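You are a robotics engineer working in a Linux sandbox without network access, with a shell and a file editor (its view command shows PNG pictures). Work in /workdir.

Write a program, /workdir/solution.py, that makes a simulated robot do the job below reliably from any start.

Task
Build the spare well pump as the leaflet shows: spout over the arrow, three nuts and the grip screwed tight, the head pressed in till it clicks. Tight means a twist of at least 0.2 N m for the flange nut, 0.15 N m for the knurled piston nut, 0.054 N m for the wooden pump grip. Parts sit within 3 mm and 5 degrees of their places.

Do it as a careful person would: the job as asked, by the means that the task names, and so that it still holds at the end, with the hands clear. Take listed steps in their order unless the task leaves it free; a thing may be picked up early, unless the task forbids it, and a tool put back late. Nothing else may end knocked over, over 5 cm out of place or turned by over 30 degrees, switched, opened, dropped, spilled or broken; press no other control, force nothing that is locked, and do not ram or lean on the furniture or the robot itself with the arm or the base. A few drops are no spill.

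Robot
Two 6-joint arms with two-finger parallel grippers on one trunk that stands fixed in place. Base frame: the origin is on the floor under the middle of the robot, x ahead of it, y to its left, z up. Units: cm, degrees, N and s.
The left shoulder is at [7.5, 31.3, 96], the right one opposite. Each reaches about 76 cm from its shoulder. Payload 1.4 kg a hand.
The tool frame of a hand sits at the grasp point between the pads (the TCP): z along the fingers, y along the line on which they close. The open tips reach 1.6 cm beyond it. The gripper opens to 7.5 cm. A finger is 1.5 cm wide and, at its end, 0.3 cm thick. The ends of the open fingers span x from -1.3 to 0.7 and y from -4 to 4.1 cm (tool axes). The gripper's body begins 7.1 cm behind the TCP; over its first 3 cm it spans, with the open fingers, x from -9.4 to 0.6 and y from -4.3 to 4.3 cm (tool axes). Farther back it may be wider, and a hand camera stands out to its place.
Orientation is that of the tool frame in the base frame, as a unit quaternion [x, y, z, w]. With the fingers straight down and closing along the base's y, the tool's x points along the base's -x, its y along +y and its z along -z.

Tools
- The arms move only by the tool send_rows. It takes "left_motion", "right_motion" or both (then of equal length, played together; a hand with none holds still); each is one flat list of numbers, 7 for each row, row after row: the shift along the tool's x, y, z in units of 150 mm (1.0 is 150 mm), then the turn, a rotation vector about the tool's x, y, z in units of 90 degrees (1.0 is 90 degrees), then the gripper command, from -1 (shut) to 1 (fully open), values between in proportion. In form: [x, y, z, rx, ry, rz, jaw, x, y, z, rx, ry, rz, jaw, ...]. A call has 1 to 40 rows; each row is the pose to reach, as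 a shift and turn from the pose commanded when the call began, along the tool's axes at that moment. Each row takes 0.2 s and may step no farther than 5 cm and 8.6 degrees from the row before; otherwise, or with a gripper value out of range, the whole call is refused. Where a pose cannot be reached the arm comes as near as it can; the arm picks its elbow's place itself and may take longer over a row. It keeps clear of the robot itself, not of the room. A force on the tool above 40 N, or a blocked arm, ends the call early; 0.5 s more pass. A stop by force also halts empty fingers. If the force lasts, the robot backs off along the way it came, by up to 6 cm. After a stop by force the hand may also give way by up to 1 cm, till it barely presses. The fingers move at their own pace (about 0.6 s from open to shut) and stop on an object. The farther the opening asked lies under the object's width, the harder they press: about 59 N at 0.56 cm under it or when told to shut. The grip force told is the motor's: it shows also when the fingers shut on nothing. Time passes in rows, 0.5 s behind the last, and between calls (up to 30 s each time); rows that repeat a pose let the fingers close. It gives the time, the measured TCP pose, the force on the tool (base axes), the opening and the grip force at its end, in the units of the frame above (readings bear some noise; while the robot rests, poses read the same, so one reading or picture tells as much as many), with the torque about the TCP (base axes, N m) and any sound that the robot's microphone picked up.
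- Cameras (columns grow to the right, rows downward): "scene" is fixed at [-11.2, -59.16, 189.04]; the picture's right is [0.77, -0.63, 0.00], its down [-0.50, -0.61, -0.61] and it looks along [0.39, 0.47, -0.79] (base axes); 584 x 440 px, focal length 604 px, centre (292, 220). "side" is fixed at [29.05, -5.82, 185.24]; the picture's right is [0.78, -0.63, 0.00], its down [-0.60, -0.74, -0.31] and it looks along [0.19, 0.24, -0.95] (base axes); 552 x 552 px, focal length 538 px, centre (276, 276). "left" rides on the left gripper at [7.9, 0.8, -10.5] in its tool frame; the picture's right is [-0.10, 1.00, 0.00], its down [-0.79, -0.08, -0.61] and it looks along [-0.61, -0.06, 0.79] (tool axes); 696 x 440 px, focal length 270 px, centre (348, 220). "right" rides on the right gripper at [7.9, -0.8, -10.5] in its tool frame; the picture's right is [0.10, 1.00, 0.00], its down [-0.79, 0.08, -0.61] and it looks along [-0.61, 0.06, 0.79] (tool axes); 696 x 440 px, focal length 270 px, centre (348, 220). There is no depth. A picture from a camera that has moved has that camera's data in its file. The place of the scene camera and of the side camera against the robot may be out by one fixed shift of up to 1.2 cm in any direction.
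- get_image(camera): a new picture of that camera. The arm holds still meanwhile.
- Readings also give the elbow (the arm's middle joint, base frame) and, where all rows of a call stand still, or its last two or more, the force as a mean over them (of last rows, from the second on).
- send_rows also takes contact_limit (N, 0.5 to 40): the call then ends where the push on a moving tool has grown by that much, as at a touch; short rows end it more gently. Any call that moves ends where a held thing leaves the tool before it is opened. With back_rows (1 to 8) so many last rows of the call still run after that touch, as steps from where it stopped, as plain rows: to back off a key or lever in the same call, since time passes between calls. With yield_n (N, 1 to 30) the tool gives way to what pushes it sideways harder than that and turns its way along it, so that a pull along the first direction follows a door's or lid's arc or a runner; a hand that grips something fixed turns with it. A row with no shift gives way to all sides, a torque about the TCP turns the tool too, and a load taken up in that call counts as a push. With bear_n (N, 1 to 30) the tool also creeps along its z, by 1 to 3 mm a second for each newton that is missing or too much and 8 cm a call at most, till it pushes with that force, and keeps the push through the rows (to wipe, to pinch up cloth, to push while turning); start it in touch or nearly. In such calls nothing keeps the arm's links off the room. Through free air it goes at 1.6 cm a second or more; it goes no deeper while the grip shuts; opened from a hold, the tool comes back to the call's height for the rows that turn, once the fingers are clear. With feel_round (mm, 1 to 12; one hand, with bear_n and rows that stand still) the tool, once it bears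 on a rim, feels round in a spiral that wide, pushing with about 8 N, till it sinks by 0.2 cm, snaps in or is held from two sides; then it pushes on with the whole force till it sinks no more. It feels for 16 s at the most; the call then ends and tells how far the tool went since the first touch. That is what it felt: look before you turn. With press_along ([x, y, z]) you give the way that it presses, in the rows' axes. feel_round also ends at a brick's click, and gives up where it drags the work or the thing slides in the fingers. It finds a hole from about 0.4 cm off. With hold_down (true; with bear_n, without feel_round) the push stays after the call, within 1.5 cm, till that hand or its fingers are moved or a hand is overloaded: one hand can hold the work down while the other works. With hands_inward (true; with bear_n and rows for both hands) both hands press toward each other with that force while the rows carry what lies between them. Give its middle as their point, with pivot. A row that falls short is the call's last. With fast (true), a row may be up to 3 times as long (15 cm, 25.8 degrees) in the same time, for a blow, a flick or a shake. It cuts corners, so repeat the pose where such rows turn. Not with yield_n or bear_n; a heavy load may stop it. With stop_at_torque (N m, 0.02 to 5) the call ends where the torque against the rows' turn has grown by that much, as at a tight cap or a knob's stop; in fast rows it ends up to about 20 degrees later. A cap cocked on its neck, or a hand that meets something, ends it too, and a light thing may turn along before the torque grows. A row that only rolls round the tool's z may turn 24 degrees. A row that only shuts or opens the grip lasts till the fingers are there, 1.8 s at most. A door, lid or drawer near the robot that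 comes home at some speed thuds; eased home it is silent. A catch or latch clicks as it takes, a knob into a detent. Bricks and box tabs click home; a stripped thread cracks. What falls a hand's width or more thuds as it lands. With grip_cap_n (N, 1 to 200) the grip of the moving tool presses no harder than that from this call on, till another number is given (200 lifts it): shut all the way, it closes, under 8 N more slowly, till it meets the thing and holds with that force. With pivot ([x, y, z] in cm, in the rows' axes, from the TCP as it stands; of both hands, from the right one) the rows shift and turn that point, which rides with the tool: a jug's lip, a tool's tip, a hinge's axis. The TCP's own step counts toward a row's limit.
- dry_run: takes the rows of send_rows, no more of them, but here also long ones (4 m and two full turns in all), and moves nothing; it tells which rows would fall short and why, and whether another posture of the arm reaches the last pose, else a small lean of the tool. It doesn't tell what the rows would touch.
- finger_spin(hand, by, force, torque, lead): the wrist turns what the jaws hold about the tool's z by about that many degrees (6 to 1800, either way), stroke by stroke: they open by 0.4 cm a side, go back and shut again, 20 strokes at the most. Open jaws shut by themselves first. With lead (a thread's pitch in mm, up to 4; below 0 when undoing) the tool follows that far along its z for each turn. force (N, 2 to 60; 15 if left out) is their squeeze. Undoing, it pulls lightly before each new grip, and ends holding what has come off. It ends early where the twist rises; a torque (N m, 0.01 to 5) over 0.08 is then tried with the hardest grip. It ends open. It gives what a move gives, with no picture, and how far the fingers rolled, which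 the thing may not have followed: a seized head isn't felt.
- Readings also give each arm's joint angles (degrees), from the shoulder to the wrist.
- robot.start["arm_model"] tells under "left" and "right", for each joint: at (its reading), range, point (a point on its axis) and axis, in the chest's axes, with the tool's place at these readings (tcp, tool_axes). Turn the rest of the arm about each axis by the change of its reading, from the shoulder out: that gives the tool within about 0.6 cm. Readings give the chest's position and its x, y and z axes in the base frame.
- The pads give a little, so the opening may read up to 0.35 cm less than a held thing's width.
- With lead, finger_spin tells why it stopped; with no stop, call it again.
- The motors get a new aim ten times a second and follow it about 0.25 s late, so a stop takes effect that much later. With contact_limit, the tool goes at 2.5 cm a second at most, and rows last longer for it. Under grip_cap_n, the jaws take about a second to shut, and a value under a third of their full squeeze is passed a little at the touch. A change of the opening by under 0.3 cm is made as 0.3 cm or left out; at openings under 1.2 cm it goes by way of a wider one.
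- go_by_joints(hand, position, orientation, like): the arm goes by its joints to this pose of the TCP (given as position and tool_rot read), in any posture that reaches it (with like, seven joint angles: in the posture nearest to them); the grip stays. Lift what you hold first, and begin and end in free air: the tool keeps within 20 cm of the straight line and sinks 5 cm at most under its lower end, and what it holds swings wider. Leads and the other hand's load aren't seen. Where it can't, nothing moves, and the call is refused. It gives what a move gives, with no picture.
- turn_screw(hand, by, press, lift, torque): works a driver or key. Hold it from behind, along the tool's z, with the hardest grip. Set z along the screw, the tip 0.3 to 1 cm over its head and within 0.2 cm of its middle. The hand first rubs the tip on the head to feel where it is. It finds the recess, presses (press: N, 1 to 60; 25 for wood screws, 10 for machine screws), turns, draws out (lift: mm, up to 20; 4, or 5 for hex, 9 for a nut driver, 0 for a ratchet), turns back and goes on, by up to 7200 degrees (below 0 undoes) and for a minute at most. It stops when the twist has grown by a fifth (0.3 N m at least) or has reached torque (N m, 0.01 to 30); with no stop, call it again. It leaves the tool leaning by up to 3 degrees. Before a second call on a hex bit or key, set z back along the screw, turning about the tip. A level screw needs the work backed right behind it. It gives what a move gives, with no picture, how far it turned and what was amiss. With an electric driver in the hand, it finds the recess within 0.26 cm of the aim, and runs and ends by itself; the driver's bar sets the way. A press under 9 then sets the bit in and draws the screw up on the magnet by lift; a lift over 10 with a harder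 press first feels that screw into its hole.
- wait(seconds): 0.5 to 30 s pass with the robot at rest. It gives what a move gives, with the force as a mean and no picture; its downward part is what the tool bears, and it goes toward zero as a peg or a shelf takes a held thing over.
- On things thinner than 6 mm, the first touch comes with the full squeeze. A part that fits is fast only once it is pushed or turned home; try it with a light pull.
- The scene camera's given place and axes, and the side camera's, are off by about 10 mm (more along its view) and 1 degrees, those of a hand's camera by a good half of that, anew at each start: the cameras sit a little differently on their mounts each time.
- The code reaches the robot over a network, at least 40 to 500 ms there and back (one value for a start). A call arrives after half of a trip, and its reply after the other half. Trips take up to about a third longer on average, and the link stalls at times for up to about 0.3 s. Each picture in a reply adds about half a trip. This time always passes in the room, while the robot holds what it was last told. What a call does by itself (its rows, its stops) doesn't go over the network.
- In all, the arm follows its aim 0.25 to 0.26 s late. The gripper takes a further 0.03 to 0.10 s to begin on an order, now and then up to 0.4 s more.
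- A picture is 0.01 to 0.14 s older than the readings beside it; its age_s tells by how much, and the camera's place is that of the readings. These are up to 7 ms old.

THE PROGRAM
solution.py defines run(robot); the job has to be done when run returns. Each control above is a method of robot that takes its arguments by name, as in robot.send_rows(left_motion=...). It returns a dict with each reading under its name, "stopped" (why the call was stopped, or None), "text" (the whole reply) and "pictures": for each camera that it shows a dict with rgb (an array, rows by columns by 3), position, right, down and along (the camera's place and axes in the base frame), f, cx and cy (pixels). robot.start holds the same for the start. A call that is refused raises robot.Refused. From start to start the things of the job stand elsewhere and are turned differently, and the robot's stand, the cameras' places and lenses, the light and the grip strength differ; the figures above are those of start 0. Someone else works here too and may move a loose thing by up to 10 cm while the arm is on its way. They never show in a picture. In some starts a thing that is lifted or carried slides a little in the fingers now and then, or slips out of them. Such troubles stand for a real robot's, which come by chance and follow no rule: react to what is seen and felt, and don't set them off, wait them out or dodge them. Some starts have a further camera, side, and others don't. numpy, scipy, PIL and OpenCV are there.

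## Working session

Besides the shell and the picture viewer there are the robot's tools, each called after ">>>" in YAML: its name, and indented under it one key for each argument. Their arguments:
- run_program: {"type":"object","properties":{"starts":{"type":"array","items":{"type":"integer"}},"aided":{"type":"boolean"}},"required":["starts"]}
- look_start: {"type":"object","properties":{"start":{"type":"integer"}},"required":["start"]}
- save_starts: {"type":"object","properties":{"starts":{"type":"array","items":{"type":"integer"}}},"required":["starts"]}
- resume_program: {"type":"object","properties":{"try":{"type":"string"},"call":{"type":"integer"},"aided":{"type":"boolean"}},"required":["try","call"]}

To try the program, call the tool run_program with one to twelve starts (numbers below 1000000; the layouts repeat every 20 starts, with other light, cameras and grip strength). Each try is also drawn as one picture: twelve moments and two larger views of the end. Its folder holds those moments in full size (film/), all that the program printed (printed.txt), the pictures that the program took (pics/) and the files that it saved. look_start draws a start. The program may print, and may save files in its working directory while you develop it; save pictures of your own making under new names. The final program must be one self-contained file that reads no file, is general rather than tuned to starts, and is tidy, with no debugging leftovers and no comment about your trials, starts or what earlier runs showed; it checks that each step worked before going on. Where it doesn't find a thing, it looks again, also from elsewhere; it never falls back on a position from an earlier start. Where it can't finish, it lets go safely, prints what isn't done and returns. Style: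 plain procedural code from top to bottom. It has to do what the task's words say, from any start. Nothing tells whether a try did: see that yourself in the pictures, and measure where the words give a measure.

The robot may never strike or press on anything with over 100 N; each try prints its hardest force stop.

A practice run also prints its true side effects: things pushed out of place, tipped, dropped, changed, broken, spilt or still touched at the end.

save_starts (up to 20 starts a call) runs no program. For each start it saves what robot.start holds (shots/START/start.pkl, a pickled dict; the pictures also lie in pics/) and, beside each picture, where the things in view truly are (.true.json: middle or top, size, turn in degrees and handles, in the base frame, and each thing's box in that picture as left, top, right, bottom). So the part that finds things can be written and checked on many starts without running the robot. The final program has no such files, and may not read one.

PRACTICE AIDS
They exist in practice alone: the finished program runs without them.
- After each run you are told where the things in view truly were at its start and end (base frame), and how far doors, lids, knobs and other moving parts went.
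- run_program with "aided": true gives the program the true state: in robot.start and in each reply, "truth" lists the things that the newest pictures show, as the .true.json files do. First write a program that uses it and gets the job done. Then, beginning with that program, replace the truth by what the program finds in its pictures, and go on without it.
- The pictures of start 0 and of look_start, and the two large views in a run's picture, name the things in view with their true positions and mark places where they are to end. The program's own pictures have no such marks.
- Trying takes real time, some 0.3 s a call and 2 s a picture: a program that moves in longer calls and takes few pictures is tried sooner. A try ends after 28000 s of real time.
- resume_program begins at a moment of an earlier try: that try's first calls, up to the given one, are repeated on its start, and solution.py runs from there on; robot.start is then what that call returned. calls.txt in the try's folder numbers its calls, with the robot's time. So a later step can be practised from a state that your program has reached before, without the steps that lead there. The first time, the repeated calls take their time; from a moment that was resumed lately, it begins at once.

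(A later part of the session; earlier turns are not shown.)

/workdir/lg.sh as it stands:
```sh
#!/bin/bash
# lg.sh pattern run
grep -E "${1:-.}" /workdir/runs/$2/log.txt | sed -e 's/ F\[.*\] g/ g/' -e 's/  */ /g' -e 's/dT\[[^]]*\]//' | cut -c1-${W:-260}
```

```bash
cd /workdir; W=220 ./lg.sh "." 052_start0 | head -150
```

```text
>> free_hands 
>> park left
#1 t2 l n3 (27.16 38.25 100.88 h-10.2 p19.8 r-0.0) lag[ 0.17 0.25 -0.12] [-0. 0.2 -0.2] g7.49/0.0 
>> park right
#2 t4 r n3 (27.10 -38.16 100.94 h9.8 p19.8 r-0.2) lag[ 0.11 -0.16 -0.06] [-0.3 0.1 -0.2] g7.49/0.0 
#3 t6 l n8 (29.95 9.93 105.93 h-0.5 p17.9 r-0.1) lag[-0.04 -0.07 -0.07] [-0.1 0.1 -0.5] g0.0/39.3 
#5 t10 l n5 (33.93 15.03 99.88 h34.8 p10.1 r0.2) lag[-0.06 0.02 -0.13] [ 0.3 0.1 -0.2] g7.49/0.1 
#7 t13 l n5 (37.79 28.08 100.01 h0.2 p14.9 r0.4) lag[-0.21 0.08 0.01] [0.4 0.1 0.2] g0.0/45.3 
#9 t16 l n8 (35.90 21.95 101.03 h-65.0 p17.9 r0.1) lag[-0.1 -0.05 0.03] [ 0.1 -0. 0. ] g7.49/0.0 
>> park left
#11 t19 l n7 (27.09 37.90 100.94 h-10.3 p20.0 r0.2) lag[ 0.1 -0.1 -0.06] [ 0.2 -0.1 -0.3] g7.49/0.1 
#12 t22 r n8 (29.98 -10.18 106.06 h0.2 p18.1 r0.2) lag[-0.01 -0.18 0.06] [ 0.2 -0.2 0.2] g0.0/40.0 
#14 t26 r n5 (34.12 -15.14 100.03 h-34.9 p10.4 r-0.1) lag[ 0.13 -0.14 0.03] [-0.3 -0.3 0.1] g7.49/0.0 
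#16 t28 r n5 (38.04 -28.12 100.07 h-0.2 p14.9 r0.1) lag[ 0.04 -0.12 0.07] [ 0.1 0.1 -0.2] g0.0/44.7 
#18 t32 r n8 (36.07 -22.08 100.87 h64.8 p17.8 r-0.0) lag[ 0.07 -0.08 -0.13] [-0.2 0.1 -0.2] g7.49/0.0 
>> park right
#20 t36 r n7 (26.87 -38.15 100.89 h9.9 p20.1 r-0.1) lag[-0.12 -0.15 -0.11] [-0. -0.1 -0.1] g7.49/0.1 
>> search ['foot', 'barrel', 'gasket', 'head', 'grip']
>> lay head (65.48 -19.55 73.20 tilt0.0@0 yaw0.0)
>> lay foot (67.71 14.38 73.20 tilt0.0@0 yaw180.0)
>> lay grip (52.53 -17.70 73.23 tilt0.0@0 yaw0.0)
>> lay barrel (67.69 43.38 73.20 tilt0.0@0 yaw-177.0)
>> lay gasket (51.42 43.17 74.05 tilt0.0@0 yaw180.0)
>> lay foot (67.64 14.28 73.24 tilt0.1@-146 yaw-179.9)
>> search []
>> search ['piston', 'poppet', 'knurl', 'seal', 'nut1', 'nut2']
>> lay knurl (46.33 11.89 73.20 tilt0.0@0 yaw0.0)
>> lay nut1 (54.73 16.56 73.20 tilt0.0@0 yaw0.0)
>> lay nut2 (54.03 11.43 73.20 tilt0.0@0 yaw0.0)
>> lay poppet (52.98 24.96 73.20 tilt0.0@0 yaw0.0)
>> lay piston (48.90 -5.49 73.20 tilt0.0@0 yaw0.0)
>> lay seal (72.93 -25.09 73.20 tilt0.0@0 yaw0.0)
 foot (67.62 14.29 73.26 tilt0.1@-169 yaw-179.9) None 
 gasket (51.56 43.29 73.92 tilt0.2@147 yaw179.9) None 
 barrel (67.53 43.29 73.19 tilt0.1@-53 yaw-179.7) None 
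 poppet (53.12 25.01 73.20 tilt0.1@-78 yaw0.9) None 
 nut1 (54.70 16.59 73.16 tilt0.0@16 yaw0.1) None 
 nut2 (54.10 11.39 73.17 tilt0.0@-8 yaw0.2) None 
 piston (48.92 -5.62 73.24 tilt0.0@137 yaw0.9) None 
 seal (72.78 -25.12 73.20 tilt0.0@-88 yaw-0.6) None 
 knurl (46.20 11.99 73.22 tilt0.1@-166 yaw0.4) None 
 head (65.58 -19.68 73.18 tilt0.3@146 yaw1.6) None 
 grip (52.56 -17.68 73.23 tilt0.5@-75 yaw0.6) None 
== survey1 call 20 t 36 real 50
>>>> bring the foot within reach
>> reach left piston (48.69 -5.62 88.48 h0.9 p70.0 r-0.0)
>> park right
#21 t48 l n13 (44.82 -5.62 89.87 h0.7 p69.8 r-0.2) lag[-0.1 0.07 0.01] [-0.1 0.2 -0.2] g2.62/0.1 
#22 look l  boar:275/100 head:311/95 foot:640/87 seal:114/87 left:273/100 pist:384/47/t91! |
>> expect piston 384/0.47/0.91
!!!! Trouble('the piston is not where it should be') ['place_foot', 'move_aside', 'pick', 'reach', 'expect']
>> free_hands 
#23 t50 l n2 (44.87 -5.81 89.84 h0.4 p70.1 r0.5) lag[-0.14 -0.05 -0.04] [ 0.1 -0.1 -0.3] g4.03/0.1 {'grip_cap_n': 200} 
#24 t52 l n3 (41.12 -5.91 91.04 h0.2 p69.8 r0.5) lag[ 0.01 -0.06 -0.15] [ 0. 0.3 -0.1] g4.03/0.0 
>> park right
>> park left
#25 t55 l n11 (31.92 36.02 101.28 h15.0 p40.5 r0.8) lag[-0.14 0.02 0.03] [ 0.1 -0.4 -0.1] g4.03/0.1 
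#26 t57 l n4 (27.02 38.01 100.90 h-9.6 p20.1 r-0.0) lag[ 0.01 0.01 -0.1 ] [-0. -0.1 0.3] g4.03/0.0 
#27 t59 l n3 (35.97 43.99 98.99 h-25.1 p19.8 r0.0) lag[-0.04 -0.01 -0.01] [ 0.1 0.2 -0.1] g7.49/0.2 
#29 t62 l n4 (43.99 29.95 97.85 h-35.2 p24.9 r-0.1) lag[-0.02 -0.04 -0.15] [-0. 0.1 -0.2] g0.0/45.2 
#31 t65 l n5 (29.92 20.02 97.82 h-10.2 p0.3 r-0.0) lag[-0.08 0.03 -0.19] [-0.1 -0.2 -0.2] g7.46/0.1 
#33 t68 l n4 (37.84 8.06 102.07 h-15.2 p24.8 r-0.1) lag[-0.16 0.07 0.06] [ 0. 0.2 -0.2] g0.0/45.3 
>> park left
#35 t71 l n8 (26.97 37.76 101.02 h-9.8 p20.0 r0.3) lag[-0.04 -0.22 0.02] [ 0.4 -0. 0.2] g0.0/45.0 
#36 t73 r n3 (35.82 -44.03 98.80 h24.7 p20.1 r-0.0) lag[-0.18 -0.03 -0.21] [ 0. -0.1 -0.3] g7.49/0.0 
#38 t76 r n4 (43.97 -30.16 98.03 h35.4 p24.8 r0.0) lag[-0.03 -0.16 0.03] [-0.1 0.2 0.4] g0.0/42.7 
#40 t79 r n5 (29.96 -20.00 97.94 h9.9 p0.1 r0.1) lag[-0.04 0. -0.06] [ 0.1 0.1 -0.1] g7.49/0.0 
#42 t82 r n4 (37.81 -7.97 101.89 h15.0 p24.7 r0.0) lag[-0.19 0.02 -0.11] [-0.1 0.3 0. ] g0.0/45.0 
>> park right
#44 t85 r n8 (27.13 -37.87 100.95 h9.9 p19.9 r-0.4) lag[ 0.12 0.12 -0.05] [-0.4 0. -0. ] g0.0/44.9 
>> search []
>> search []
>> search ['piston']
>> lay piston (48.88 -5.47 73.20 tilt0.0@0 yaw0.0)
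 foot (67.58 14.32 73.28 tilt0.1@-169 yaw-180.0) None 
 gasket (51.55 43.33 73.92 tilt0.3@161 yaw179.8) None 
 barrel (67.51 43.30 73.21 tilt0.1@-59 yaw-179.9) None 
 poppet (53.08 25.05 73.21 tilt0.1@-106 yaw1.7) None 
 nut1 (54.66 16.63 73.17 tilt0.0@10 yaw0.0) None 
 nut2 (54.06 11.44 73.17 tilt0.0@-11 yaw0.0) None 
 piston (48.84 -5.57 73.25 tilt0.2@-14 yaw0.9) None 
 seal (72.71 -25.08 73.17 tilt0.1@-59 yaw-1.4) None 
 knurl (46.16 12.04 73.24 tilt0.2@173 yaw-2.6) None 
 head (65.50 -19.65 73.18 tilt0.4@139 yaw1.6) None 
 grip (52.49 -17.63 73.24 tilt0.5@-72 yaw0.6) None 
== survey2 call 44 t 85 real 99
>>>> bring the foot within reach
>> reach left piston (48.65 -5.59 88.49 h0.9 p69.8 r0.0)
>> park right
#45 t92 l n12 (42.74 -3.85 89.92 h-33.8 p69.6 r-0.4) lag[-0.22 0.02 -0.1 ] [-0.1 0.4 -0.1] g2.59/0.0 
#46 t94 l n5 (44.82 -5.67 89.85 h0.6 p69.7 r0.0) lag[-0.08 -0.02 -0.03] [-0. 0.2 -0.3] g2.59/0.1 
#47 look l  boar:273/97 head:332/98 foot:655/95 pist:390/65 seal:110/92 left:273/100 |
>> expect piston 390/0.65/0.90
#48 t96 l n2 (47.59 -5.97 88.90 h1.3 p69.6 r0.1) lag[ 0.05 0.08 -0.1 ] [0.1 0.3 0.2] g2.59/0.0 
#49 look l  boar:319/90 head:363/96 foot:722/96 pist:444/59 seal:115/92 left:273/100 |
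#50 t98 l n1 (49.10 -5.67 88.28 h1.5 p69.7 r0.1) lag[ 0.06 0.15 -0.22] [ 0.1 0.1 -0.1] g2.59/0.3 
#51 t99 l n1 (49.06 -5.82 88.45 h1.5 p69.7 r-0.0) lag[ 0.04 0.04 -0.14] [-0.1 0.2 -0.2] g2.59/0.1 
#52 t101 l n3 (49.07 -5.79 88.42 h1.5 p69.7 r-0.0) lag[ 0.05 0.07 -0.17] [-0.1 0.2 -0.2] g0.66/58.7 {'grip_cap_n': 200} 
#53 t102 l n2 (48.88 -5.64 91.19 h1.0 p68.7 r0.9) lag[-0.17 0.25 -0.8 ] [ 1. 1.1 -0.4] g0.66/59.3 
#54 look l  boar:251/100 head:177/95 foot:258/93 pist:430/85 seal:137/96 left:218/37/t89! | piston d[-7.73 -0.07 2.65] off[-26.43 -48.58 -6.98] tilt33.2
>> expect piston 430/0.85/0.89
>> set_down left piston
>> park right
#55 t111 l n16 (63.10 53.24 102.63 h2.9 p99.4 r-0.9) lag[ 0.02 0.07 -1.36] [-1. 2.5 0.3] g0.66/58.9 
#56 t113 l n5 (73.11 50.92 88.69 h-0.5 p99.0 r-1.0) lag[-0.37 -0.21 -1.22] [-1.1 2.8 -0.5] g0.66/59.2 
#57 look l  barr:432/88 pist:410/98 left:215/60 | piston d[9.5 0.2 1.58] off[ 14.22 7.85 -10.03] tilt37.2
#58 t116 l n5 (73.58 50.95 87.90 h0.1 p60.9 r-2.2) lag[-0.92 -0.26 -1.84] [-1. 1.1 0. ] g0.66/59.0 
#59 t118 l n1 (74.10 51.13 90.10 h0.0 p63.4 r-1.2) lag[-1.04 -0.28 -0.92] [-0.8 -0.5 0.1] g0.66/59.1 ['left hand out of reach, approached as far as the arm can: row 1 (row 1: the arm is stretched; short by 0.9 cm and 1.0
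#60 t119 l n1 (74.08 51.11 89.91 h0.0 p63.4 r-1.2) lag[-0.76 -0.26 0.63] [ 0. -2.8 0.1] g0.66/58.7 ['left hand out of reach, approached as far as the arm can: row 1 (row 1: the arm is stretched; short by 1.1 cm and 3.0 d
#61 t120 l n1 (74.08 51.11 89.91 h0.0 p63.4 r-1.2) lag[-0.79 -0.28 0.46] [ 0. -2.7 0.1] g0.66/59.0 ['left hand out of reach, approached as far as the arm can: row 1 (row 1: the arm is stretched; short by 1.0 cm and 3.0 d
#62 t121 l n1 (74.08 51.11 89.91 h0.0 p63.4 r-1.2) lag[-0.79 -0.28 0.46] [ 0. -2.7 0.1] g0.66/59.0 ['left hand out of reach, approached as far as the arm can: row 1 (row 1: the arm is stretched; short by 1.0 cm and 3.0 d
#63 t122 l n1 (74.08 51.11 89.91 h0.0 p63.4 r-1.2) lag[-0.79 -0.28 0.46] [ 0. -2.7 0.1] g0.66/58.8 ['left hand out of reach, approached as far as the arm can: row 1 (row 1: the arm is stretched; short by 1.0 cm and 3.0 d
#64 t123 l n1 (74.09 51.11 89.91 h0.0 p63.4 r-1.2) lag[-0.78 -0.28 0.46] [ 0. -2.7 0.1] g0.66/59.0 ['left hand out of reach, approached as far as the arm can: row 1 (row 1: the arm is stretched; short by 1.0 cm and 3.0 d
#65 t124 l n1 (74.09 51.11 89.91 h0.0 p63.4 r-1.2) lag[-0.77 -0.28 0.46] [ 0. -2.7 0.1] g0.66/59.2 ['left hand out of reach, approached as far as the arm can: row 1 (row 1: the arm is stretched; short by 0.9 cm and 3.0 d
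#66 t125 l n5 (73.78 51.01 88.94 h0.2 p61.8 r-1.6) lag[-1.1 -0.38 0.15] [-0.3 -1.2 0.2] g0.66/59.6 ['left hand out of reach, approached as far as the arm can: row 2 (row 2: the arm is stretched; short by 0.5 cm and 1.0 d
#67 t127 l n2 (74.25 51.21 89.77 h0.1 p63.8 r-0.9) lag[0.49 0.21 0.82] [ 0.7 -1.9 -0. ] g2.59/0.0 {'grip_cap_n': 200} 
#68 t129 l n3 (71.33 51.56 93.57 h0.1 p67.6 r0.6) lag[0.71 0.34 2.02] [ 1.5 -3.8 0.1] g2.59/0.0 
>> lay piston (73.80 51.22 73.18 tilt0.0@0 yaw-0.0)
#69 look l  left:273/100 barr:284/18/t99! pist:258/59/t36! |
>> expect piston 258/0.59/0.36
!!!! Trouble('the piston is not where it should be') ['place_foot', 'move_aside', 'set_down', 'expect']
>> free_hands 
#70 t132 l n2 (71.15 51.44 92.70 h0.0 p66.4 r0.2) lag[0.52 0.22 1.15] [ 1. -2.7 -0.1] g3.99/0.0 {'grip_cap_n': 200} 
#71 t133 l n3 (67.93 51.56 95.18 h0.0 p68.6 r0.9) lag[0.47 0.13 0.87] [ 0.7 -2.1 -0. ] g3.99/0.1 
>> park left
#72 t137 l n11 (27.16 38.20 100.09 h-10.1 p22.4 r1.4) lag[ 0.18 0.2 -0.97] [ 0.9 -2.6 -0.1] g3.99/0.1 
>> park right
#73 t140 l n7 (29.67 10.06 105.00 h-0.2 p20.1 r0.8) lag[-0.31 0.09 -1.01] [ 0.8 -2.2 -0.3] g0.0/45.8 
#75 t143 l n5 (34.09 15.15 99.18 h34.7 p12.7 r-0.3) lag[ 0.1 0.17 -0.84] [ 1.3 -2.4 -0.4] g7.49/0.1 
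#77 t146 l n5 (38.01 28.00 99.34 h0.3 p17.1 r1.1) lag[ 0.01 0.02 -0.69] [ 1.1 -2. 0.2] g0.0/45.3 
#79 t149 l n8 (36.06 22.04 100.23 h-64.9 p18.3 r2.3) lag[ 0.07 0.06 -0.8 ] [ 0.8 -2.2 -0. ] g7.46/0.1 
>> park left
#81 t153 l n7 (27.10 38.19 100.11 h-10.2 p22.2 r1.4) lag[ 0.1 0.19 -0.94] [ 1. -2.3 -0.2] g7.46/0.0 
#82 t156 r n7 (30.22 -9.90 105.99 h0.3 p18.0 r0.3) lag[ 0.2 0.1 -0.02] [0.3 0. 0.4] g0.0/44.3 
#84 t159 r n5 (33.98 -15.00 100.06 h-34.7 p10.2 r-0.2) lag[-0.03 -0.01 0.06] [-0.3 -0. 0.3] g7.49/0.0 
#86 t162 r n5 (38.00 -28.16 99.86 h-0.1 p15.2 r-0.2) lag[-0.01 -0.16 -0.14] [-0.2 -0.2 -0.1] g0.0/45.7 
#88 t166 r n8 (36.11 -22.01 100.98 h64.6 p17.8 r-0.1) lag[ 0.1 -0.02 -0.02] [-0.2 -0. -0.4] g7.49/0.2 
>> park right
#90 t169 r n7 (27.04 -38.00 100.95 h10.0 p19.9 r-0.2) lag[ 0.03 -0. -0.06] [-0.2 0.1 -0. ] g7.49/0.1 
>> search []
>> search []
>> search ['piston']
>> lay piston (71.88 50.70 73.20 tilt0.0@0 yaw0.0)
 foot (67.67 14.24 73.29 tilt0.1@-178 yaw179.8) None 
 gasket (51.79 43.33 73.93 tilt0.3@161 yaw179.6) None 
 barrel (67.75 43.23 73.20 tilt0.1@-58 yaw179.9) None 
 poppet (53.24 25.05 73.21 tilt0.2@-124 yaw1.2) None 
 nut1 (54.77 16.62 73.18 tilt0.1@7 yaw0.7) None 
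 nut2 (54.14 11.42 73.18 tilt0.1@-10 yaw0.1) None 
 piston (71.80 50.79 73.17 tilt0.1@35 yaw-0.2) None 
```

```bash
cd /workdir; python dev/mont.py 052_start0 22 47 49 54 57 p54 -s 0.55 -n 2
```

```text
(no output)
```

View /workdir/v/a.png

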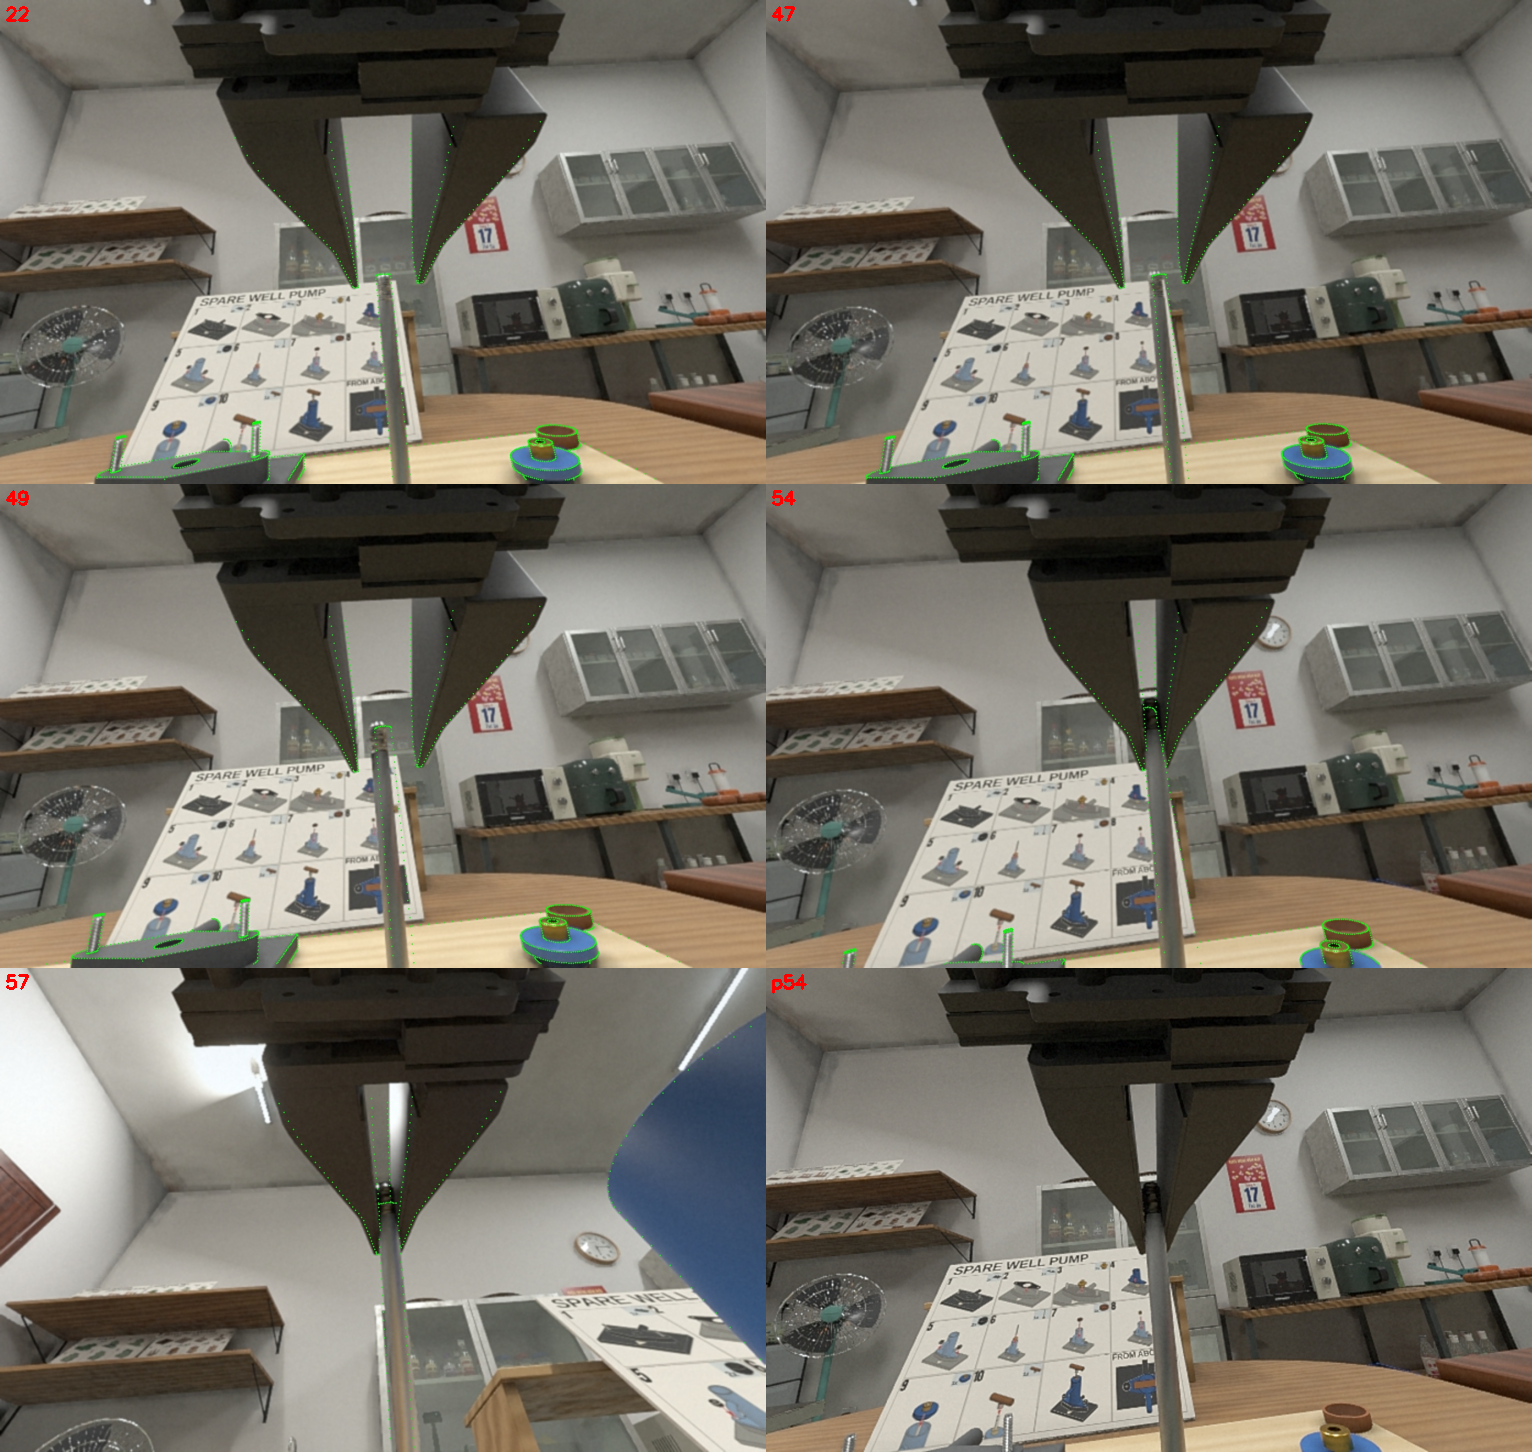

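```bash
cd /workdir; W=200 ./lg.sh "." 052_start0 | sed -n '/>>>> set the barrel on/,$p' | grep -v "^ [a-z]*[0-9]* (" | head -120
```

```text
>>>> set the barrel on
>> reach left barrel (67.82 43.12 83.92 h-0.2 p54.9 r0.1)
>> park right
#301 t482 r n11 (27.10 -37.94 100.95 h9.8 p20.2 r0.1) lag[ 0. 0. -0.04] [-0.1 -0. -0.1] g7.49/0.1 
#302 t486 l n10 (62.19 41.05 90.57 h7.6 p57.8 r0.4) lag[0.64 0.08 0.53] [ 1.1 -2.5 -0.5] g7.38/0.0 
#303 t487 l n2 (65.11 43.24 86.93 h-0.2 p57.3 r0.9) lag[0.58 0.12 0.69] [ 0.9 -2.4 -0. ] g7.38/0.0 
#304 look l  boar:399/100 barr:672/98 pist:468/91 left:290/100 |
>> expect barrel 672/0.98/0.98
#305 t489 l n2 (67.27 43.22 85.55 h-0.3 p57.3 r1.0) lag[0.69 0.12 0.76] [ 0.9 -2.4 -0.1] g7.38/0.0 
#306 look l  boar:362/100 barr:653/87 pist:509/93 left:290/100 |
#307 t491 l n1 (68.57 43.30 84.79 h-0.4 p57.2 r1.1) lag[0.76 0.2 0.86] [ 1. -2.3 -0.3] g7.38/0.0 
#308 t492 l n1 (68.08 43.14 84.04 h0.1 p55.4 r0.3) lag[0.95 0.21 0.86] [ 1.1 -2.6 -0.1] g7.38/0.1 
#309 t493 l n1 (67.95 43.11 83.87 h0.0 p55.2 r0.2) lag[0.91 0.19 0.73] [ 1.1 -2.6 -0.1] g7.38/0.1 
#310 t495 l n3 (67.88 43.19 83.74 h0.1 p54.9 r0.1) lag[0.84 0.26 0.61] [ 1.1 -2.2 0. ] g5.6/58.9 {'grip_cap_n': 200} 
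#311 t496 l n2 (66.73 43.04 85.62 h0.0 p51.7 r-0.4) lag[-0.38 0.03 -0.81] [ 0.4 0.9 -0.4] g5.6/59.4 
#312 look l  boar:434/100 barr:950/96 pist:650/89 left:196/100 | barrel d[ 0.02 -0.22 -0.13] off[14.01 38.84 -4.76] tilt2.9
>> expect barrel 950/0.96/0.77
#313 t499 l n3 (61.80 33.73 90.59 h9.5 p48.7 r-0.5) lag[-0.52 -0.11 -1.02] [ 0.4 0.6 -0.6] g5.6/59.2 
#314 t502 l n8 (50.86 4.20 90.25 h-1.0 p52.0 r1.0) lag[-0.48 0.46 -1.23] [ 1.8 0.1 -0.8] g5.6/59.5 
>> watch right
#315 t505 r n11 (50.47 -5.28 85.83 h80.0 p64.7 r0.0) lag[0.07 0. 0.1 ] [-0.3 0.1 -0. ] g7.49/0.0 
#316 look r  boar:192/100 foot:687/89 barr:542/89 popp:76/96 pist:125/71 righ:239/98 | barrel d[-0.14 0.12 -0.28] off[-1.8 0.61 -0.26] tilt2.9
#317 look l  boar:452/100 head:332/94 grip:68/90 barr:962/92 seal:115/91 left:193/97 | barrel d[0.03 0. 0.16] off[-1.76 0.61 -0.1 ] tilt2.6
>> expect barrel 542/0.89/0.77 962/0.92/0.75
>> enter left barrel
#318 t509 l n1 (51.08 4.21 88.79 h-0.7 p52.2 r0.7) lag[-0.26 0.53 -1.05] [ 1.7 -0.4 -0.4] g5.6/58.4 
#319 t510 l n1 (51.47 4.09 89.63 h-1.1 p51.8 r0.9) lag[-0.8 0.75 -1.86] [ 2.4 1.7 -0.8] g5.6/59.0 
#320 t512 l n1 (51.50 3.94 89.89 h-0.8 p53.1 r0.9) lag[-1.11 0.8 -2.22] [ 3.1 2.4 -0.8] g5.6/58.8 
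#321 t513 l n1 (51.60 3.93 89.96 h-1.1 p54.1 r0.6) lag[-1.04 0.82 -2.13] [ 3.5 2.2 -1.2] g5.6/58.8 
#322 t514 l n1 (51.65 3.88 89.95 h-0.8 p54.3 r0.6) lag[-1.01 0.8 -2.12] [ 4. 2. -1.4] g5.6/59.1 
#323 t515 l n1 (51.68 3.91 89.94 h-0.9 p54.2 r0.5) lag[-0.98 0.82 -2.14] [ 4.3 1.8 -1.7] g5.6/58.9 
#324 t516 l n1 (51.68 3.91 89.94 h-0.9 p54.2 r0.5) lag[-0.96 0.84 -2.15] [ 4.4 1.7 -1.6] g5.6/59.0 
#325 t517 l n1 (51.72 3.90 90.11 h-0.5 p53.9 r0.0) lag[-0.89 0.85 -2. ] [ 3.9 1.8 -1.2] g5.6/58.9 
>> nudged ['barrel', 'nut1']
#326 look r  boar:195/100 foot:687/87 barr:546/94 popp:66/92 pist:125/76 righ:239/99 | barrel d[-1.07 0.3 -0.07] off[-1.54 0.29 -0.24] tilt5.5
#327 look l  boar:425/96 head:395/97 barr:762/80 seal:123/89 left:188/95 | barrel d[-0.01 -0.21 0.02] off[-1.54 0.08 -0.23] tilt5.3
#328 t520 l n1 (51.77 3.72 90.03 h-0.7 p58.9 r-0.5) lag[-0.83 0.66 -2.2 ] [ 3.7 2.1 -1.4] g5.6/59.4 
#329 t521 l n1 (51.80 3.77 89.98 h-0.5 p59.0 r-0.5) lag[-0.84 0.56 -2.23] [ 3.3 2.2 -1.7] g5.63/58.4 
#330 t522 l n1 (51.76 3.73 90.02 h-0.3 p59.1 r-0.5) lag[-0.88 0.42 -2.19] [ 3. 2.2 -1.8] g5.63/59.5 
#331 t524 l n1 (51.83 3.80 90.03 h-0.1 p59.3 r-0.5) lag[-0.85 0.35 -2.16] [ 2.8 2. -1.8] g5.63/59.2 
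#332 t525 l n1 (51.81 3.82 90.14 h-0.4 p59.4 r-0.5) lag[-0.87 0.3 -2.06] [ 2.5 1.7 -2. ] g5.63/58.9 
#333 t526 l n1 (51.89 3.80 90.24 h-0.0 p59.2 r-0.4) lag[-0.85 0.22 -1.91] [ 2.3 1.7 -1.9] g5.63/59.1 
#334 t527 l n1 (51.90 3.81 90.23 h-0.2 p59.2 r-0.3) lag[-0.88 0.15 -1.9 ] [ 2.3 1.6 -2. ] g5.63/59.2 
#335 t528 l n1 (51.95 3.85 90.24 h-0.2 p59.3 r-0.4) lag[-0.86 0.12 -1.87] [ 2. 1.5 -2. ] g5.63/59.4 
>> nudged ['barrel']
#336 look r  boar:198/100 foot:674/87 barr:496/95 popp:72/94 pist:125/78 righ:239/100 | barrel d[-1.19 0.26 0.01] off[-1.46 0.15 -0.1 ] tilt7.0
#337 look l  boar:461/100 head:489/99 barr:687/82 seal:123/88 left:167/100 | barrel d[-0.02 -0.35 0. ] off[-1.49 -0.19 -0.09] tilt6.9
#338 t531 l n1 (51.87 3.76 90.07 h-0.9 p66.1 r-0.4) lag[-0.64 0.02 -2.15] [ 2.1 1.5 -2. ] g5.63/58.8 
#339 t532 l n1 (51.83 3.88 90.16 h-0.7 p66.1 r-0.2) lag[-0.61 0.05 -2.07] [ 2.1 1.4 -2. ] g5.63/59.0 
#340 t533 l n1 (51.83 3.88 90.15 h-0.7 p66.1 r-0.2) lag[-0.62 0.05 -2.08] [ 2. 1.3 -2. ] g5.63/59.4 
#341 t534 l n1 (51.83 3.89 90.15 h-0.7 p66.1 r-0.2) lag[-0.62 0.07 -2.08] [ 2. 1.2 -1.9] g5.63/59.2 
#342 t536 l n1 (51.84 3.89 90.15 h-0.5 p66.1 r-0.2) lag[-0.61 0.08 -2.08] [ 2. 1.2 -1.8] g5.63/58.8 
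#343 t537 l n1 (51.85 3.89 90.15 h-0.7 p66.1 r-0.1) lag[-0.6 0.1 -2.08] [ 2.1 1.1 -1.8] g5.63/59.2 
#344 t538 l n1 (51.80 3.93 90.23 h-0.7 p66.1 r-0.1) lag[-0.63 0.15 -2. ] [ 2.1 1.1 -1.9] g5.63/58.9 
#345 t539 l n1 (51.85 3.94 90.25 h-0.6 p66.0 r0.0) lag[-0.63 0.21 -1.96] [ 2.3 1.2 -1.8] g5.63/58.6 
>> nudged ['barrel']
#346 look r  boar:198/100 foot:677/87 barr:487/95 popp:78/96 pist:125/72 righ:239/100 | barrel d[-1.26 0.3 0.08] off[-1.54 0.38 -0.06] tilt7.5
#347 look l  boar:353/100 head:365/97 barr:795/85 seal:127/92 left:124/100 | barrel d[-0.02 -0.28 -0.01] off[-1.55 0.11 -0.07] tilt7.4
#348 t542 l n1 (51.75 4.00 90.21 h-1.0 p72.8 r0.7) lag[-0.49 0.32 -2.03] [ 3.4 1.7 -1.4] g5.63/59.2 
#349 t543 l n1 (51.83 4.08 90.20 h-1.0 p73.6 r0.6) lag[-0.47 0.5 -2.02] [ 4. 1.3 -1.1] g5.63/59.1 
#350 t544 l n1 (51.84 4.09 90.15 h-1.0 p73.6 r0.3) lag[-0.47 0.68 -2.06] [ 4.2 1. -0.9] g5.63/58.6 
#351 t545 l n1 (51.91 4.00 90.06 h-0.9 p73.0 r0.2) lag[-0.39 0.78 -2.14] [ 4.3 1.3 -0.6] g5.63/58.7 
#352 t546 l n1 (51.79 3.87 90.14 h-1.3 p73.0 r-0.1) lag[-0.41 0.76 -2.09] [ 4.1 1.6 -0.6] g5.63/59.3 
#353 t548 l n1 (51.73 3.82 90.14 h-1.3 p73.4 r-0.2) lag[-0.49 0.69 -2.09] [ 3.9 1.5 -0.6] g5.63/59.5 
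#354 t549 l n1 (51.79 3.92 90.09 h-1.1 p73.3 r-0.2) lag[-0.5 0.74 -2.12] [ 3.9 1.5 -0.5] g5.63/59.0 
#355 t550 l n1 (51.79 3.92 90.09 h-1.1 p73.3 r-0.2) lag[-0.52 0.77 -2.12] [ 3.8 1.5 -0.4] g5.63/59.0 
>> nudged ['barrel']
#356 look r  boar:196/100 foot:674/89 barr:493/94 popp:73/93 pist:125/65 righ:239/98 | barrel d[-1.28 0.28 0.09] off[-1.51 0.29 -0.22] tilt7.3
#357 look l  boar:132/100 barr:819/87 seal:138/98 left:115/100 | barrel d[-0. -0.21 -0. ] off[-1.52 0.08 -0.23] tilt7.3
#358 t553 l n1 (51.53 3.91 89.48 h-1.5 p79.4 r1.6) lag[-0.57 0.83 -2.76] [ 5.5 2.7 -0.3] g5.63/59.1 
#359 t554 l n1 (51.47 3.88 89.28 h-1.5 p79.9 r2.0) lag[-0.77 0.8 -2.92] [ 6.1 3.3 -0.4] g5.63/58.8 
#360 t555 l n1 (51.53 3.86 88.89 h-1.5 p79.9 r2.0) lag[-0.89 0.74 -3.28] [ 6.1 4. -0.3] g5.63/59.1 
#361 t556 l n1 (51.57 3.85 88.65 h-1.6 p79.9 r2.2) lag[-0.92 0.66 -3.52] [ 6.3 4.6 -0.3] g5.63/58.9 
#362 t558 l n1 (51.58 3.89 88.60 h-1.6 p80.1 r2.1) lag[-0.91 0.6 -3.57] [ 6.2 4.5 -0.3] g5.63/59.0 
#363 t559 l n1 (51.46 3.96 88.67 h-1.6 p80.4 r2.0) lag[-1.01 0.61 -3.51] [ 6. 4.2 -0.4] g5.63/59.2 
#364 t560 l n1 (51.50 3.95 88.62 h-1.6 p80.4 r1.9) lag[-1.08 0.61 -3.54] [ 6. 4.3 -0.5] g5.63/58.6 
#365 t561 l n1 (51.57 3.94 88.57 h-1.6 p80.3 r2.1) lag[-1.08 0.6 -3.58] [ 6.1 4.4 -0.5] g5.63/58.9 
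>> nudged ['barrel']
#366 look r  boar:198/100 foot:657/83 barr:566/95 pist:128/60 righ:239/97 | barrel d[-1.04 0.2 -0. ] off[-1.48 0.65 -1.84] tilt6.3
#367 look l  head:132/66 barr:911/82 seal:96/74 left:107/100 | barrel d[-0.01 -0.1 -0.02] off[-1.49 0.55 -1.86] tilt6.2
>> sinks left barrel 0.7
#368 t565 l n7 (51.88 3.90 87.93 h-1.6 p86.1 r1.4) lag[-0.66 0.53 -3.26] [ 5.8 3.8 -0.1] g5.63/59.1 
#369 look r  boar:314/98 foot:620/87 barr:522/91 pist:127/84 righ:239/98 | barrel d[-0.03 0.02 0.06] off[-1.46 0.52 -2.43] tilt1.9
#370 look l  barr:922/88 left:100/100 | barrel d[ 0.05 -0.05 0.1 ] off[-1.42 0.47 -2.33] tilt1.8
#371 t571 l n6 (52.54 4.13 87.59 h-1.0 p90.4 r-0.2) lag[-0.13 0.53 -1.26] [3.9 0.2 1. ] g5.63/58.6 
#372 t573 l n2 (52.32 3.96 87.67 h-1.2 p90.4 r0.2) lag[-0.35 0.36 -1.18] [4.3 0.2 0.8] g7.31/0.0 {'grip_cap_n': 200} ["left hand out of reach, approached as far as the arm can: row 1 (row 1: the arm c
#373 t575 l n3 (49.12 3.75 87.99 h-1.3 p89.8 r0.6) lag[ 0.79 -0.28 0.35] [ 0.4 0.6 -0.1] g7.31/0.1 
#374 look r  boar:293/68 foot:630/82 righ:239/97 barr:668/23/t0! nut2:66/49/t51! |
#375 look l  left:212/95 barr:669/17/t4! |
>> expect barrel 668/0.23/0.00 669/0.17/0.04
!!!! Trouble('the barrel is not where it should be') ['lay_in', 'expect']
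>> free_hands 
#376 t578 l n2 (49.10 3.71 87.97 h-1.3 p89.7 r0.7) lag[ 0.77 -0.32 0.33] [ 0.5 0.7 -0.1] g7.31/0.2 {'grip_cap_n': 200} 
#377 t580 l n2 (45.93 3.52 88.47 h-1.5 p89.6 r1.0) lag[ 0.82 -0.28 0.48] [ 0.3 0.2 -0.2] g7.31/0.1 
>> park right
#378 t583 r n11 (27.47 -38.64 101.09 h8.2 p20.5 r-0.5) lag[ 0.1 -0.24 0.04] [ 0.3 -0.1 -0.2] g7.49/0.1 ['heard: thud']
>> park left
#379 t586 l n11 (27.76 37.89 101.64 h-9.4 p20.2 r0.1) lag[ 0.7 -0.13 0.59] [ 0.1 -0.1 0.4] g7.31/0.1 
#380 t588 l n3 (36.76 43.93 99.61 h-24.7 p19.8 r-0.0) lag[ 0.74 -0.06 0.61] [0.1 0.2 0.3] g7.31/0.1 
#382 t591 l n4 (44.59 30.03 98.72 h-35.0 p24.7 r-0.2) lag[0.57 0.03 0.73] [0. 0.5 0. ] g0.0/30.3 
#384 t595 l n5 (30.83 19.84 98.92 h-10.1 p0.3 r-0.3) lag[ 0.81 -0.16 0.92] [-0.3 -0.1 -0.1] g7.49/0.1 
#386 t597 l n4 (38.68 7.97 102.69 h-15.0 p24.8 r-0.1) lag[ 0.66 -0.03 0.69] [-0. 0.3 0. ] g0.0/45.2 
>> park left
#388 t601 l n8 (27.81 37.70 101.91 h-9.6 p20.4 r-0.1) lag[ 0.8 -0.27 0.9 ] [-0. -0.3 0.4] g0.0/45.4 
#389 t603 r n3 (35.66 -44.22 98.94 h24.9 p19.9 r-0.2) lag[-0.35 -0.2 -0.07] [-0.2 0. -0. ] g7.49/0.0 
#391 t606 r n4 (43.75 -29.94 98.11 h35.2 p24.9 r-0.3) lag[-0.26 0.06 0.1 ] [-0.3 -0.1 0.2] g0.0/44.9 
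#393 t609 r n5 (29.84 -19.93 97.95 h10.0 p0.2 r0.2) lag[-0.17 0.06 -0.05] [0.2 0. 0. ] g7.49/0.0 
#395 t612 r n4 (37.83 -8.13 101.92 h15.0 p24.8 r-0.1) lag[-0.18 -0.14 -0.09] [-0.2 0.2 0. ] g0.0/45.1 
>> park right
#397 t615 r n8 (26.93 -38.17 101.03 h9.8 p20.0 r-0.2) lag[-0.07 -0.17 0.03] [-0.2 0. -0.2] g0.0/45.2 
>> search ['barrel']
>> seat barrel 2.60
>> search []
>> search []
== survey4 call 397 t 615 real 748
>>>> set the barrel on
>> park right
>> park left
>> watch left
#398 t626 l n9 (45.71 11.93 88.00 h-39.6 p64.7 r0.2) lag[ 0.74 -0.13 0.57] [0.4 0.2 0.4] g7.49/0.0 
```

```bash
cd /workdir; grep -h "out of reach" runs/052_start0/log.txt | head -2 | cut -c1-900; W=200 ./lg.sh "." 052_start2 | grep -v "^ [a-z]*[0-9]* (" | awk '/>>>>/{p=1} />> free_hands/{p=0} p' | head -80
```

```text
#59 t118 l n1 (74.10 51.13 90.10 h0.0 p63.4 r-1.2) lag[-1.04 -0.28 -0.92] [-0.8 -0.5  0.1] F[-1.5, -0.6, -1.2] T[0.0, -0.08, 0.02] g0.66/59.1   ['left hand out of reach, approached as far as the arm can: row 1 (row 1: the arm is stretched; short by 0.9 cm and 1.0 degrees)']
#60 t119 l n1 (74.08 51.11 89.91 h0.0 p63.4 r-1.2) lag[-0.76 -0.26  0.63] [ 0.  -2.8  0.1] F[-1.0, -0.8, -0.6] T[0.0, -0.07, -0.02] g0.66/58.7   ['left hand out of reach, approached as far as the arm can: row 1 (row 1: the arm is stretched; short by 1.1 cm and 3.0 degrees)']
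>>>> bring the foot within reach
>> reach right piston (65.76 -3.27 88.43 h0.8 p70.0 r-0.1)
>> park left
#21 t41 r n13 (61.89 -3.46 89.69 h0.9 p69.8 r-0.2) lag[-0.12 -0.13 -0.1 ] [-0.1 0.2 0.1] g2.58/0.0 
#22 look r  foot:137/71 pist:410/64 righ:101/91 |
>> expect piston 410/0.64/0.73
#23 t43 r n2 (63.99 -4.00 89.04 h0.3 p70.1 r-0.1) lag[-0.08 -0.05 0.07] [-0.1 -0.1 -0.2] g2.58/0.1 
#24 look r  pist:437/73 righ:101/85 |
#25 t44 r n1 (65.57 -4.16 88.56 h0.4 p70.3 r0.2) lag[-0.02 0.01 0.11] [ 0.2 -0.3 -0.1] g2.58/0.1 
#26 t45 r n3 (65.62 -4.12 88.60 h0.4 p70.2 r0.3) lag[0.03 0.05 0.15] [ 0.3 -0.2 -0.1] g0.72/52.4 {'grip_cap_n': 200} 
#27 t46 r n2 (65.27 -4.30 91.04 h0.6 p68.5 r-0.7) lag[-0.37 -0.19 -1.09] [-1. 1.7 0.2] g0.72/52.1 
#28 look r  pist:409/99 righ:171/23/t82! | piston d[-0.14 0.02 -0.01] off[ 2.13 -44.93 -9.98] tilt2.6
>> expect piston 409/0.99/0.59
>> set_down right piston
>> park left
#29 t48 r n4 (56.10 -14.10 89.82 h-14.2 p69.6 r-1.6) lag[-0.31 -0.15 -0.87] [-1.2 2. 0.7] g0.72/52.0 
#30 look r  boar:268/100 pist:422/91 righ:171/38/t74! | piston d[ 0.03 -0.1 -0.09] off[ -7.06 -55.02 -11.28] tilt2.4
#31 t49 r n1 (55.99 -13.95 88.71 h-14.4 p70.0 r-1.2) lag[-0.28 0.01 -0.4 ] [-0.8 1.3 0.6] g0.72/52.3 
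#32 t50 r n1 (56.13 -14.08 88.80 h-15.1 p70.4 r-0.4) lag[-0.38 -0.1 -0.68] [-0.8 1.8 0.4] g0.72/52.7 
#33 t51 r n1 (56.25 -13.97 88.98 h-15.1 p70.8 r-0.1) lag[-0.38 -0.1 -0.78] [-0.8 1.9 0.3] g0.72/52.3 
#34 t52 r n3 (56.34 -13.98 88.63 h-15.1 p71.2 r0.1) lag[-0.29 -0.11 -0.48] [-0.7 1.5 0.3] g0.72/51.8 
#35 t53 r n2 (56.54 -13.98 88.89 h-15.1 p71.9 r0.8) lag[-0.09 -0.11 -0.22] [-0.2 0.7 0.3] g2.62/0.1 {'grip_cap_n': 200} 
#36 t54 r n2 (52.96 -13.04 90.06 h-15.0 p72.0 r0.9) lag[ 0.09 -0.04 -0.08] [ 0. -0.1 0.2] g2.62/0.0 
>> lay piston (56.62 -14.08 73.19 tilt0.0@0 yaw-15.0)
#37 look r  righ:101/94 boar:438/61/t3! pist:391/36/t66! |
>> expect piston 391/0.36/0.66
!!!! Trouble('the piston is not where it should be') ['place_foot', 'move_aside', 'set_down', 'expect']
>>>> bring the foot within reach
>> reach left poppet (43.17 10.79 77.04 h0.1 p40.0 r0.0)
>> park right
#59 t88 l n10 (40.53 10.81 80.04 h0.1 p39.8 r-0.2) lag[-0.06 0.02 -0.07] [-0.2 0.2 -0. ] g3.12/0.1 
#60 look l  boar:678/100 head:169/93 foot:804/94 barr:555/93 gask:122/100 grip:187/80 nut1:167/97 nut2:139/90 pist:421/94 seal:246/74 left:252/94 popp:308/21/t27! |
>> expect poppet 308/0.21/0.27
!!!! Trouble('the poppet is not where it should be') ['place_foot', 'move_aside', 'pick', 'reach', 'expect']
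>>>> bring the foot within reach
>> reach right piston (56.63 -14.01 88.46 h1.5 p69.8 r0.1)
>> park left
#83 t128 r n10 (52.67 -14.16 89.70 h1.7 p69.6 r0.1) lag[-0.2 -0.07 -0.14] [0. 0.2 0.1] g2.55/0.0 
#84 look r  boar:281/94 foot:549/81 pist:390/80 righ:101/67 |
>> expect piston 390/0.80/0.49
#85 t129 r n2 (55.15 -13.97 88.87 h1.6 p70.0 r0.3) lag[-0.09 -0.03 -0.11] [ 0.1 -0.2 0.1] g2.55/0.0 
#86 look r  boar:283/97 foot:375/84 pist:442/88 righ:101/67 |
#87 t130 r n1 (56.56 -13.95 88.53 h1.2 p70.2 r0.4) lag[-0.08 -0.01 0.07] [ 0.2 -0.3 -0.2] g2.55/0.1 
#88 t131 r n3 (56.69 -13.91 88.49 h1.2 p69.8 r0.2) lag[0.05 0.03 0.03] [ 0.1 0.1 -0.2] g0.72/51.6 {'grip_cap_n': 200} 
#89 t132 r n2 (56.29 -14.11 91.05 h1.2 p67.9 r-0.5) lag[-0.41 -0.18 -0.94] [-0.8 1.8 0. ] g0.72/51.4 
#90 look r  boar:248/100 foot:183/99 pist:396/86 righ:170/25/t64! | piston d[-0.24 -0.15 -0.11] off[ -7. -55.65 -9.96] tilt3.1
>> expect piston 396/0.86/0.44
>> set_down right piston
>> park left
#91 t134 r n2 (53.72 -15.80 89.90 h-14.6 p69.3 r-0.5) lag[-0.38 -0.06 -0.59] [-0.4 1.6 0.5] g0.72/52.0 
#92 look r  boar:405/97 pist:397/90 righ:170/25/t53! | piston d[-0.06 -0.06 -0.11] off[ -9.23 -57.26 -11.15] tilt1.9
#93 t135 r n1 (53.63 -15.81 88.53 h-14.7 p69.3 r-0.9) lag[-0.42 -0.1 -0.58] [-0.6 1.9 0.3] g0.72/52.0 
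#94 t136 r n1 (53.94 -15.70 88.96 h-14.8 p70.6 r0.1) lag[-0.46 -0.09 -0.68] [-0.5 2.1 0.5] g0.72/52.2 
#95 t137 r n3 (54.10 -15.67 88.48 h-14.9 p71.0 r0.5) lag[-0.31 -0.06 -0.5 ] [-0.3 1.6 0.4] g0.72/51.9 
#96 t138 r n2 (54.29 -15.62 88.76 h-15.0 p72.1 r0.8) lag[-0.11 -0.01 -0.22] [-0.3 0.4 0.2] g2.55/0.1 {'grip_cap_n': 200} 
#97 t139 r n3 (50.65 -14.66 89.97 h-15.0 p72.2 r0.9) lag[ 0.04 -0.01 -0.03] [-0. -0.2 0. ] g2.55/0.1 
>> lay piston (54.32 -15.78 73.18 tilt0.0@0 yaw-14.5)
#98 look r  boar:408/98 righ:101/97 pist:386/41/t53! |
>> expect piston 386/0.41/0.53
!!!! Trouble('the piston is not where it should be') ['place_foot', 'move_aside', 'set_down', 'expect']
dev: stop after Trouble('the piston is not where it should be')
```

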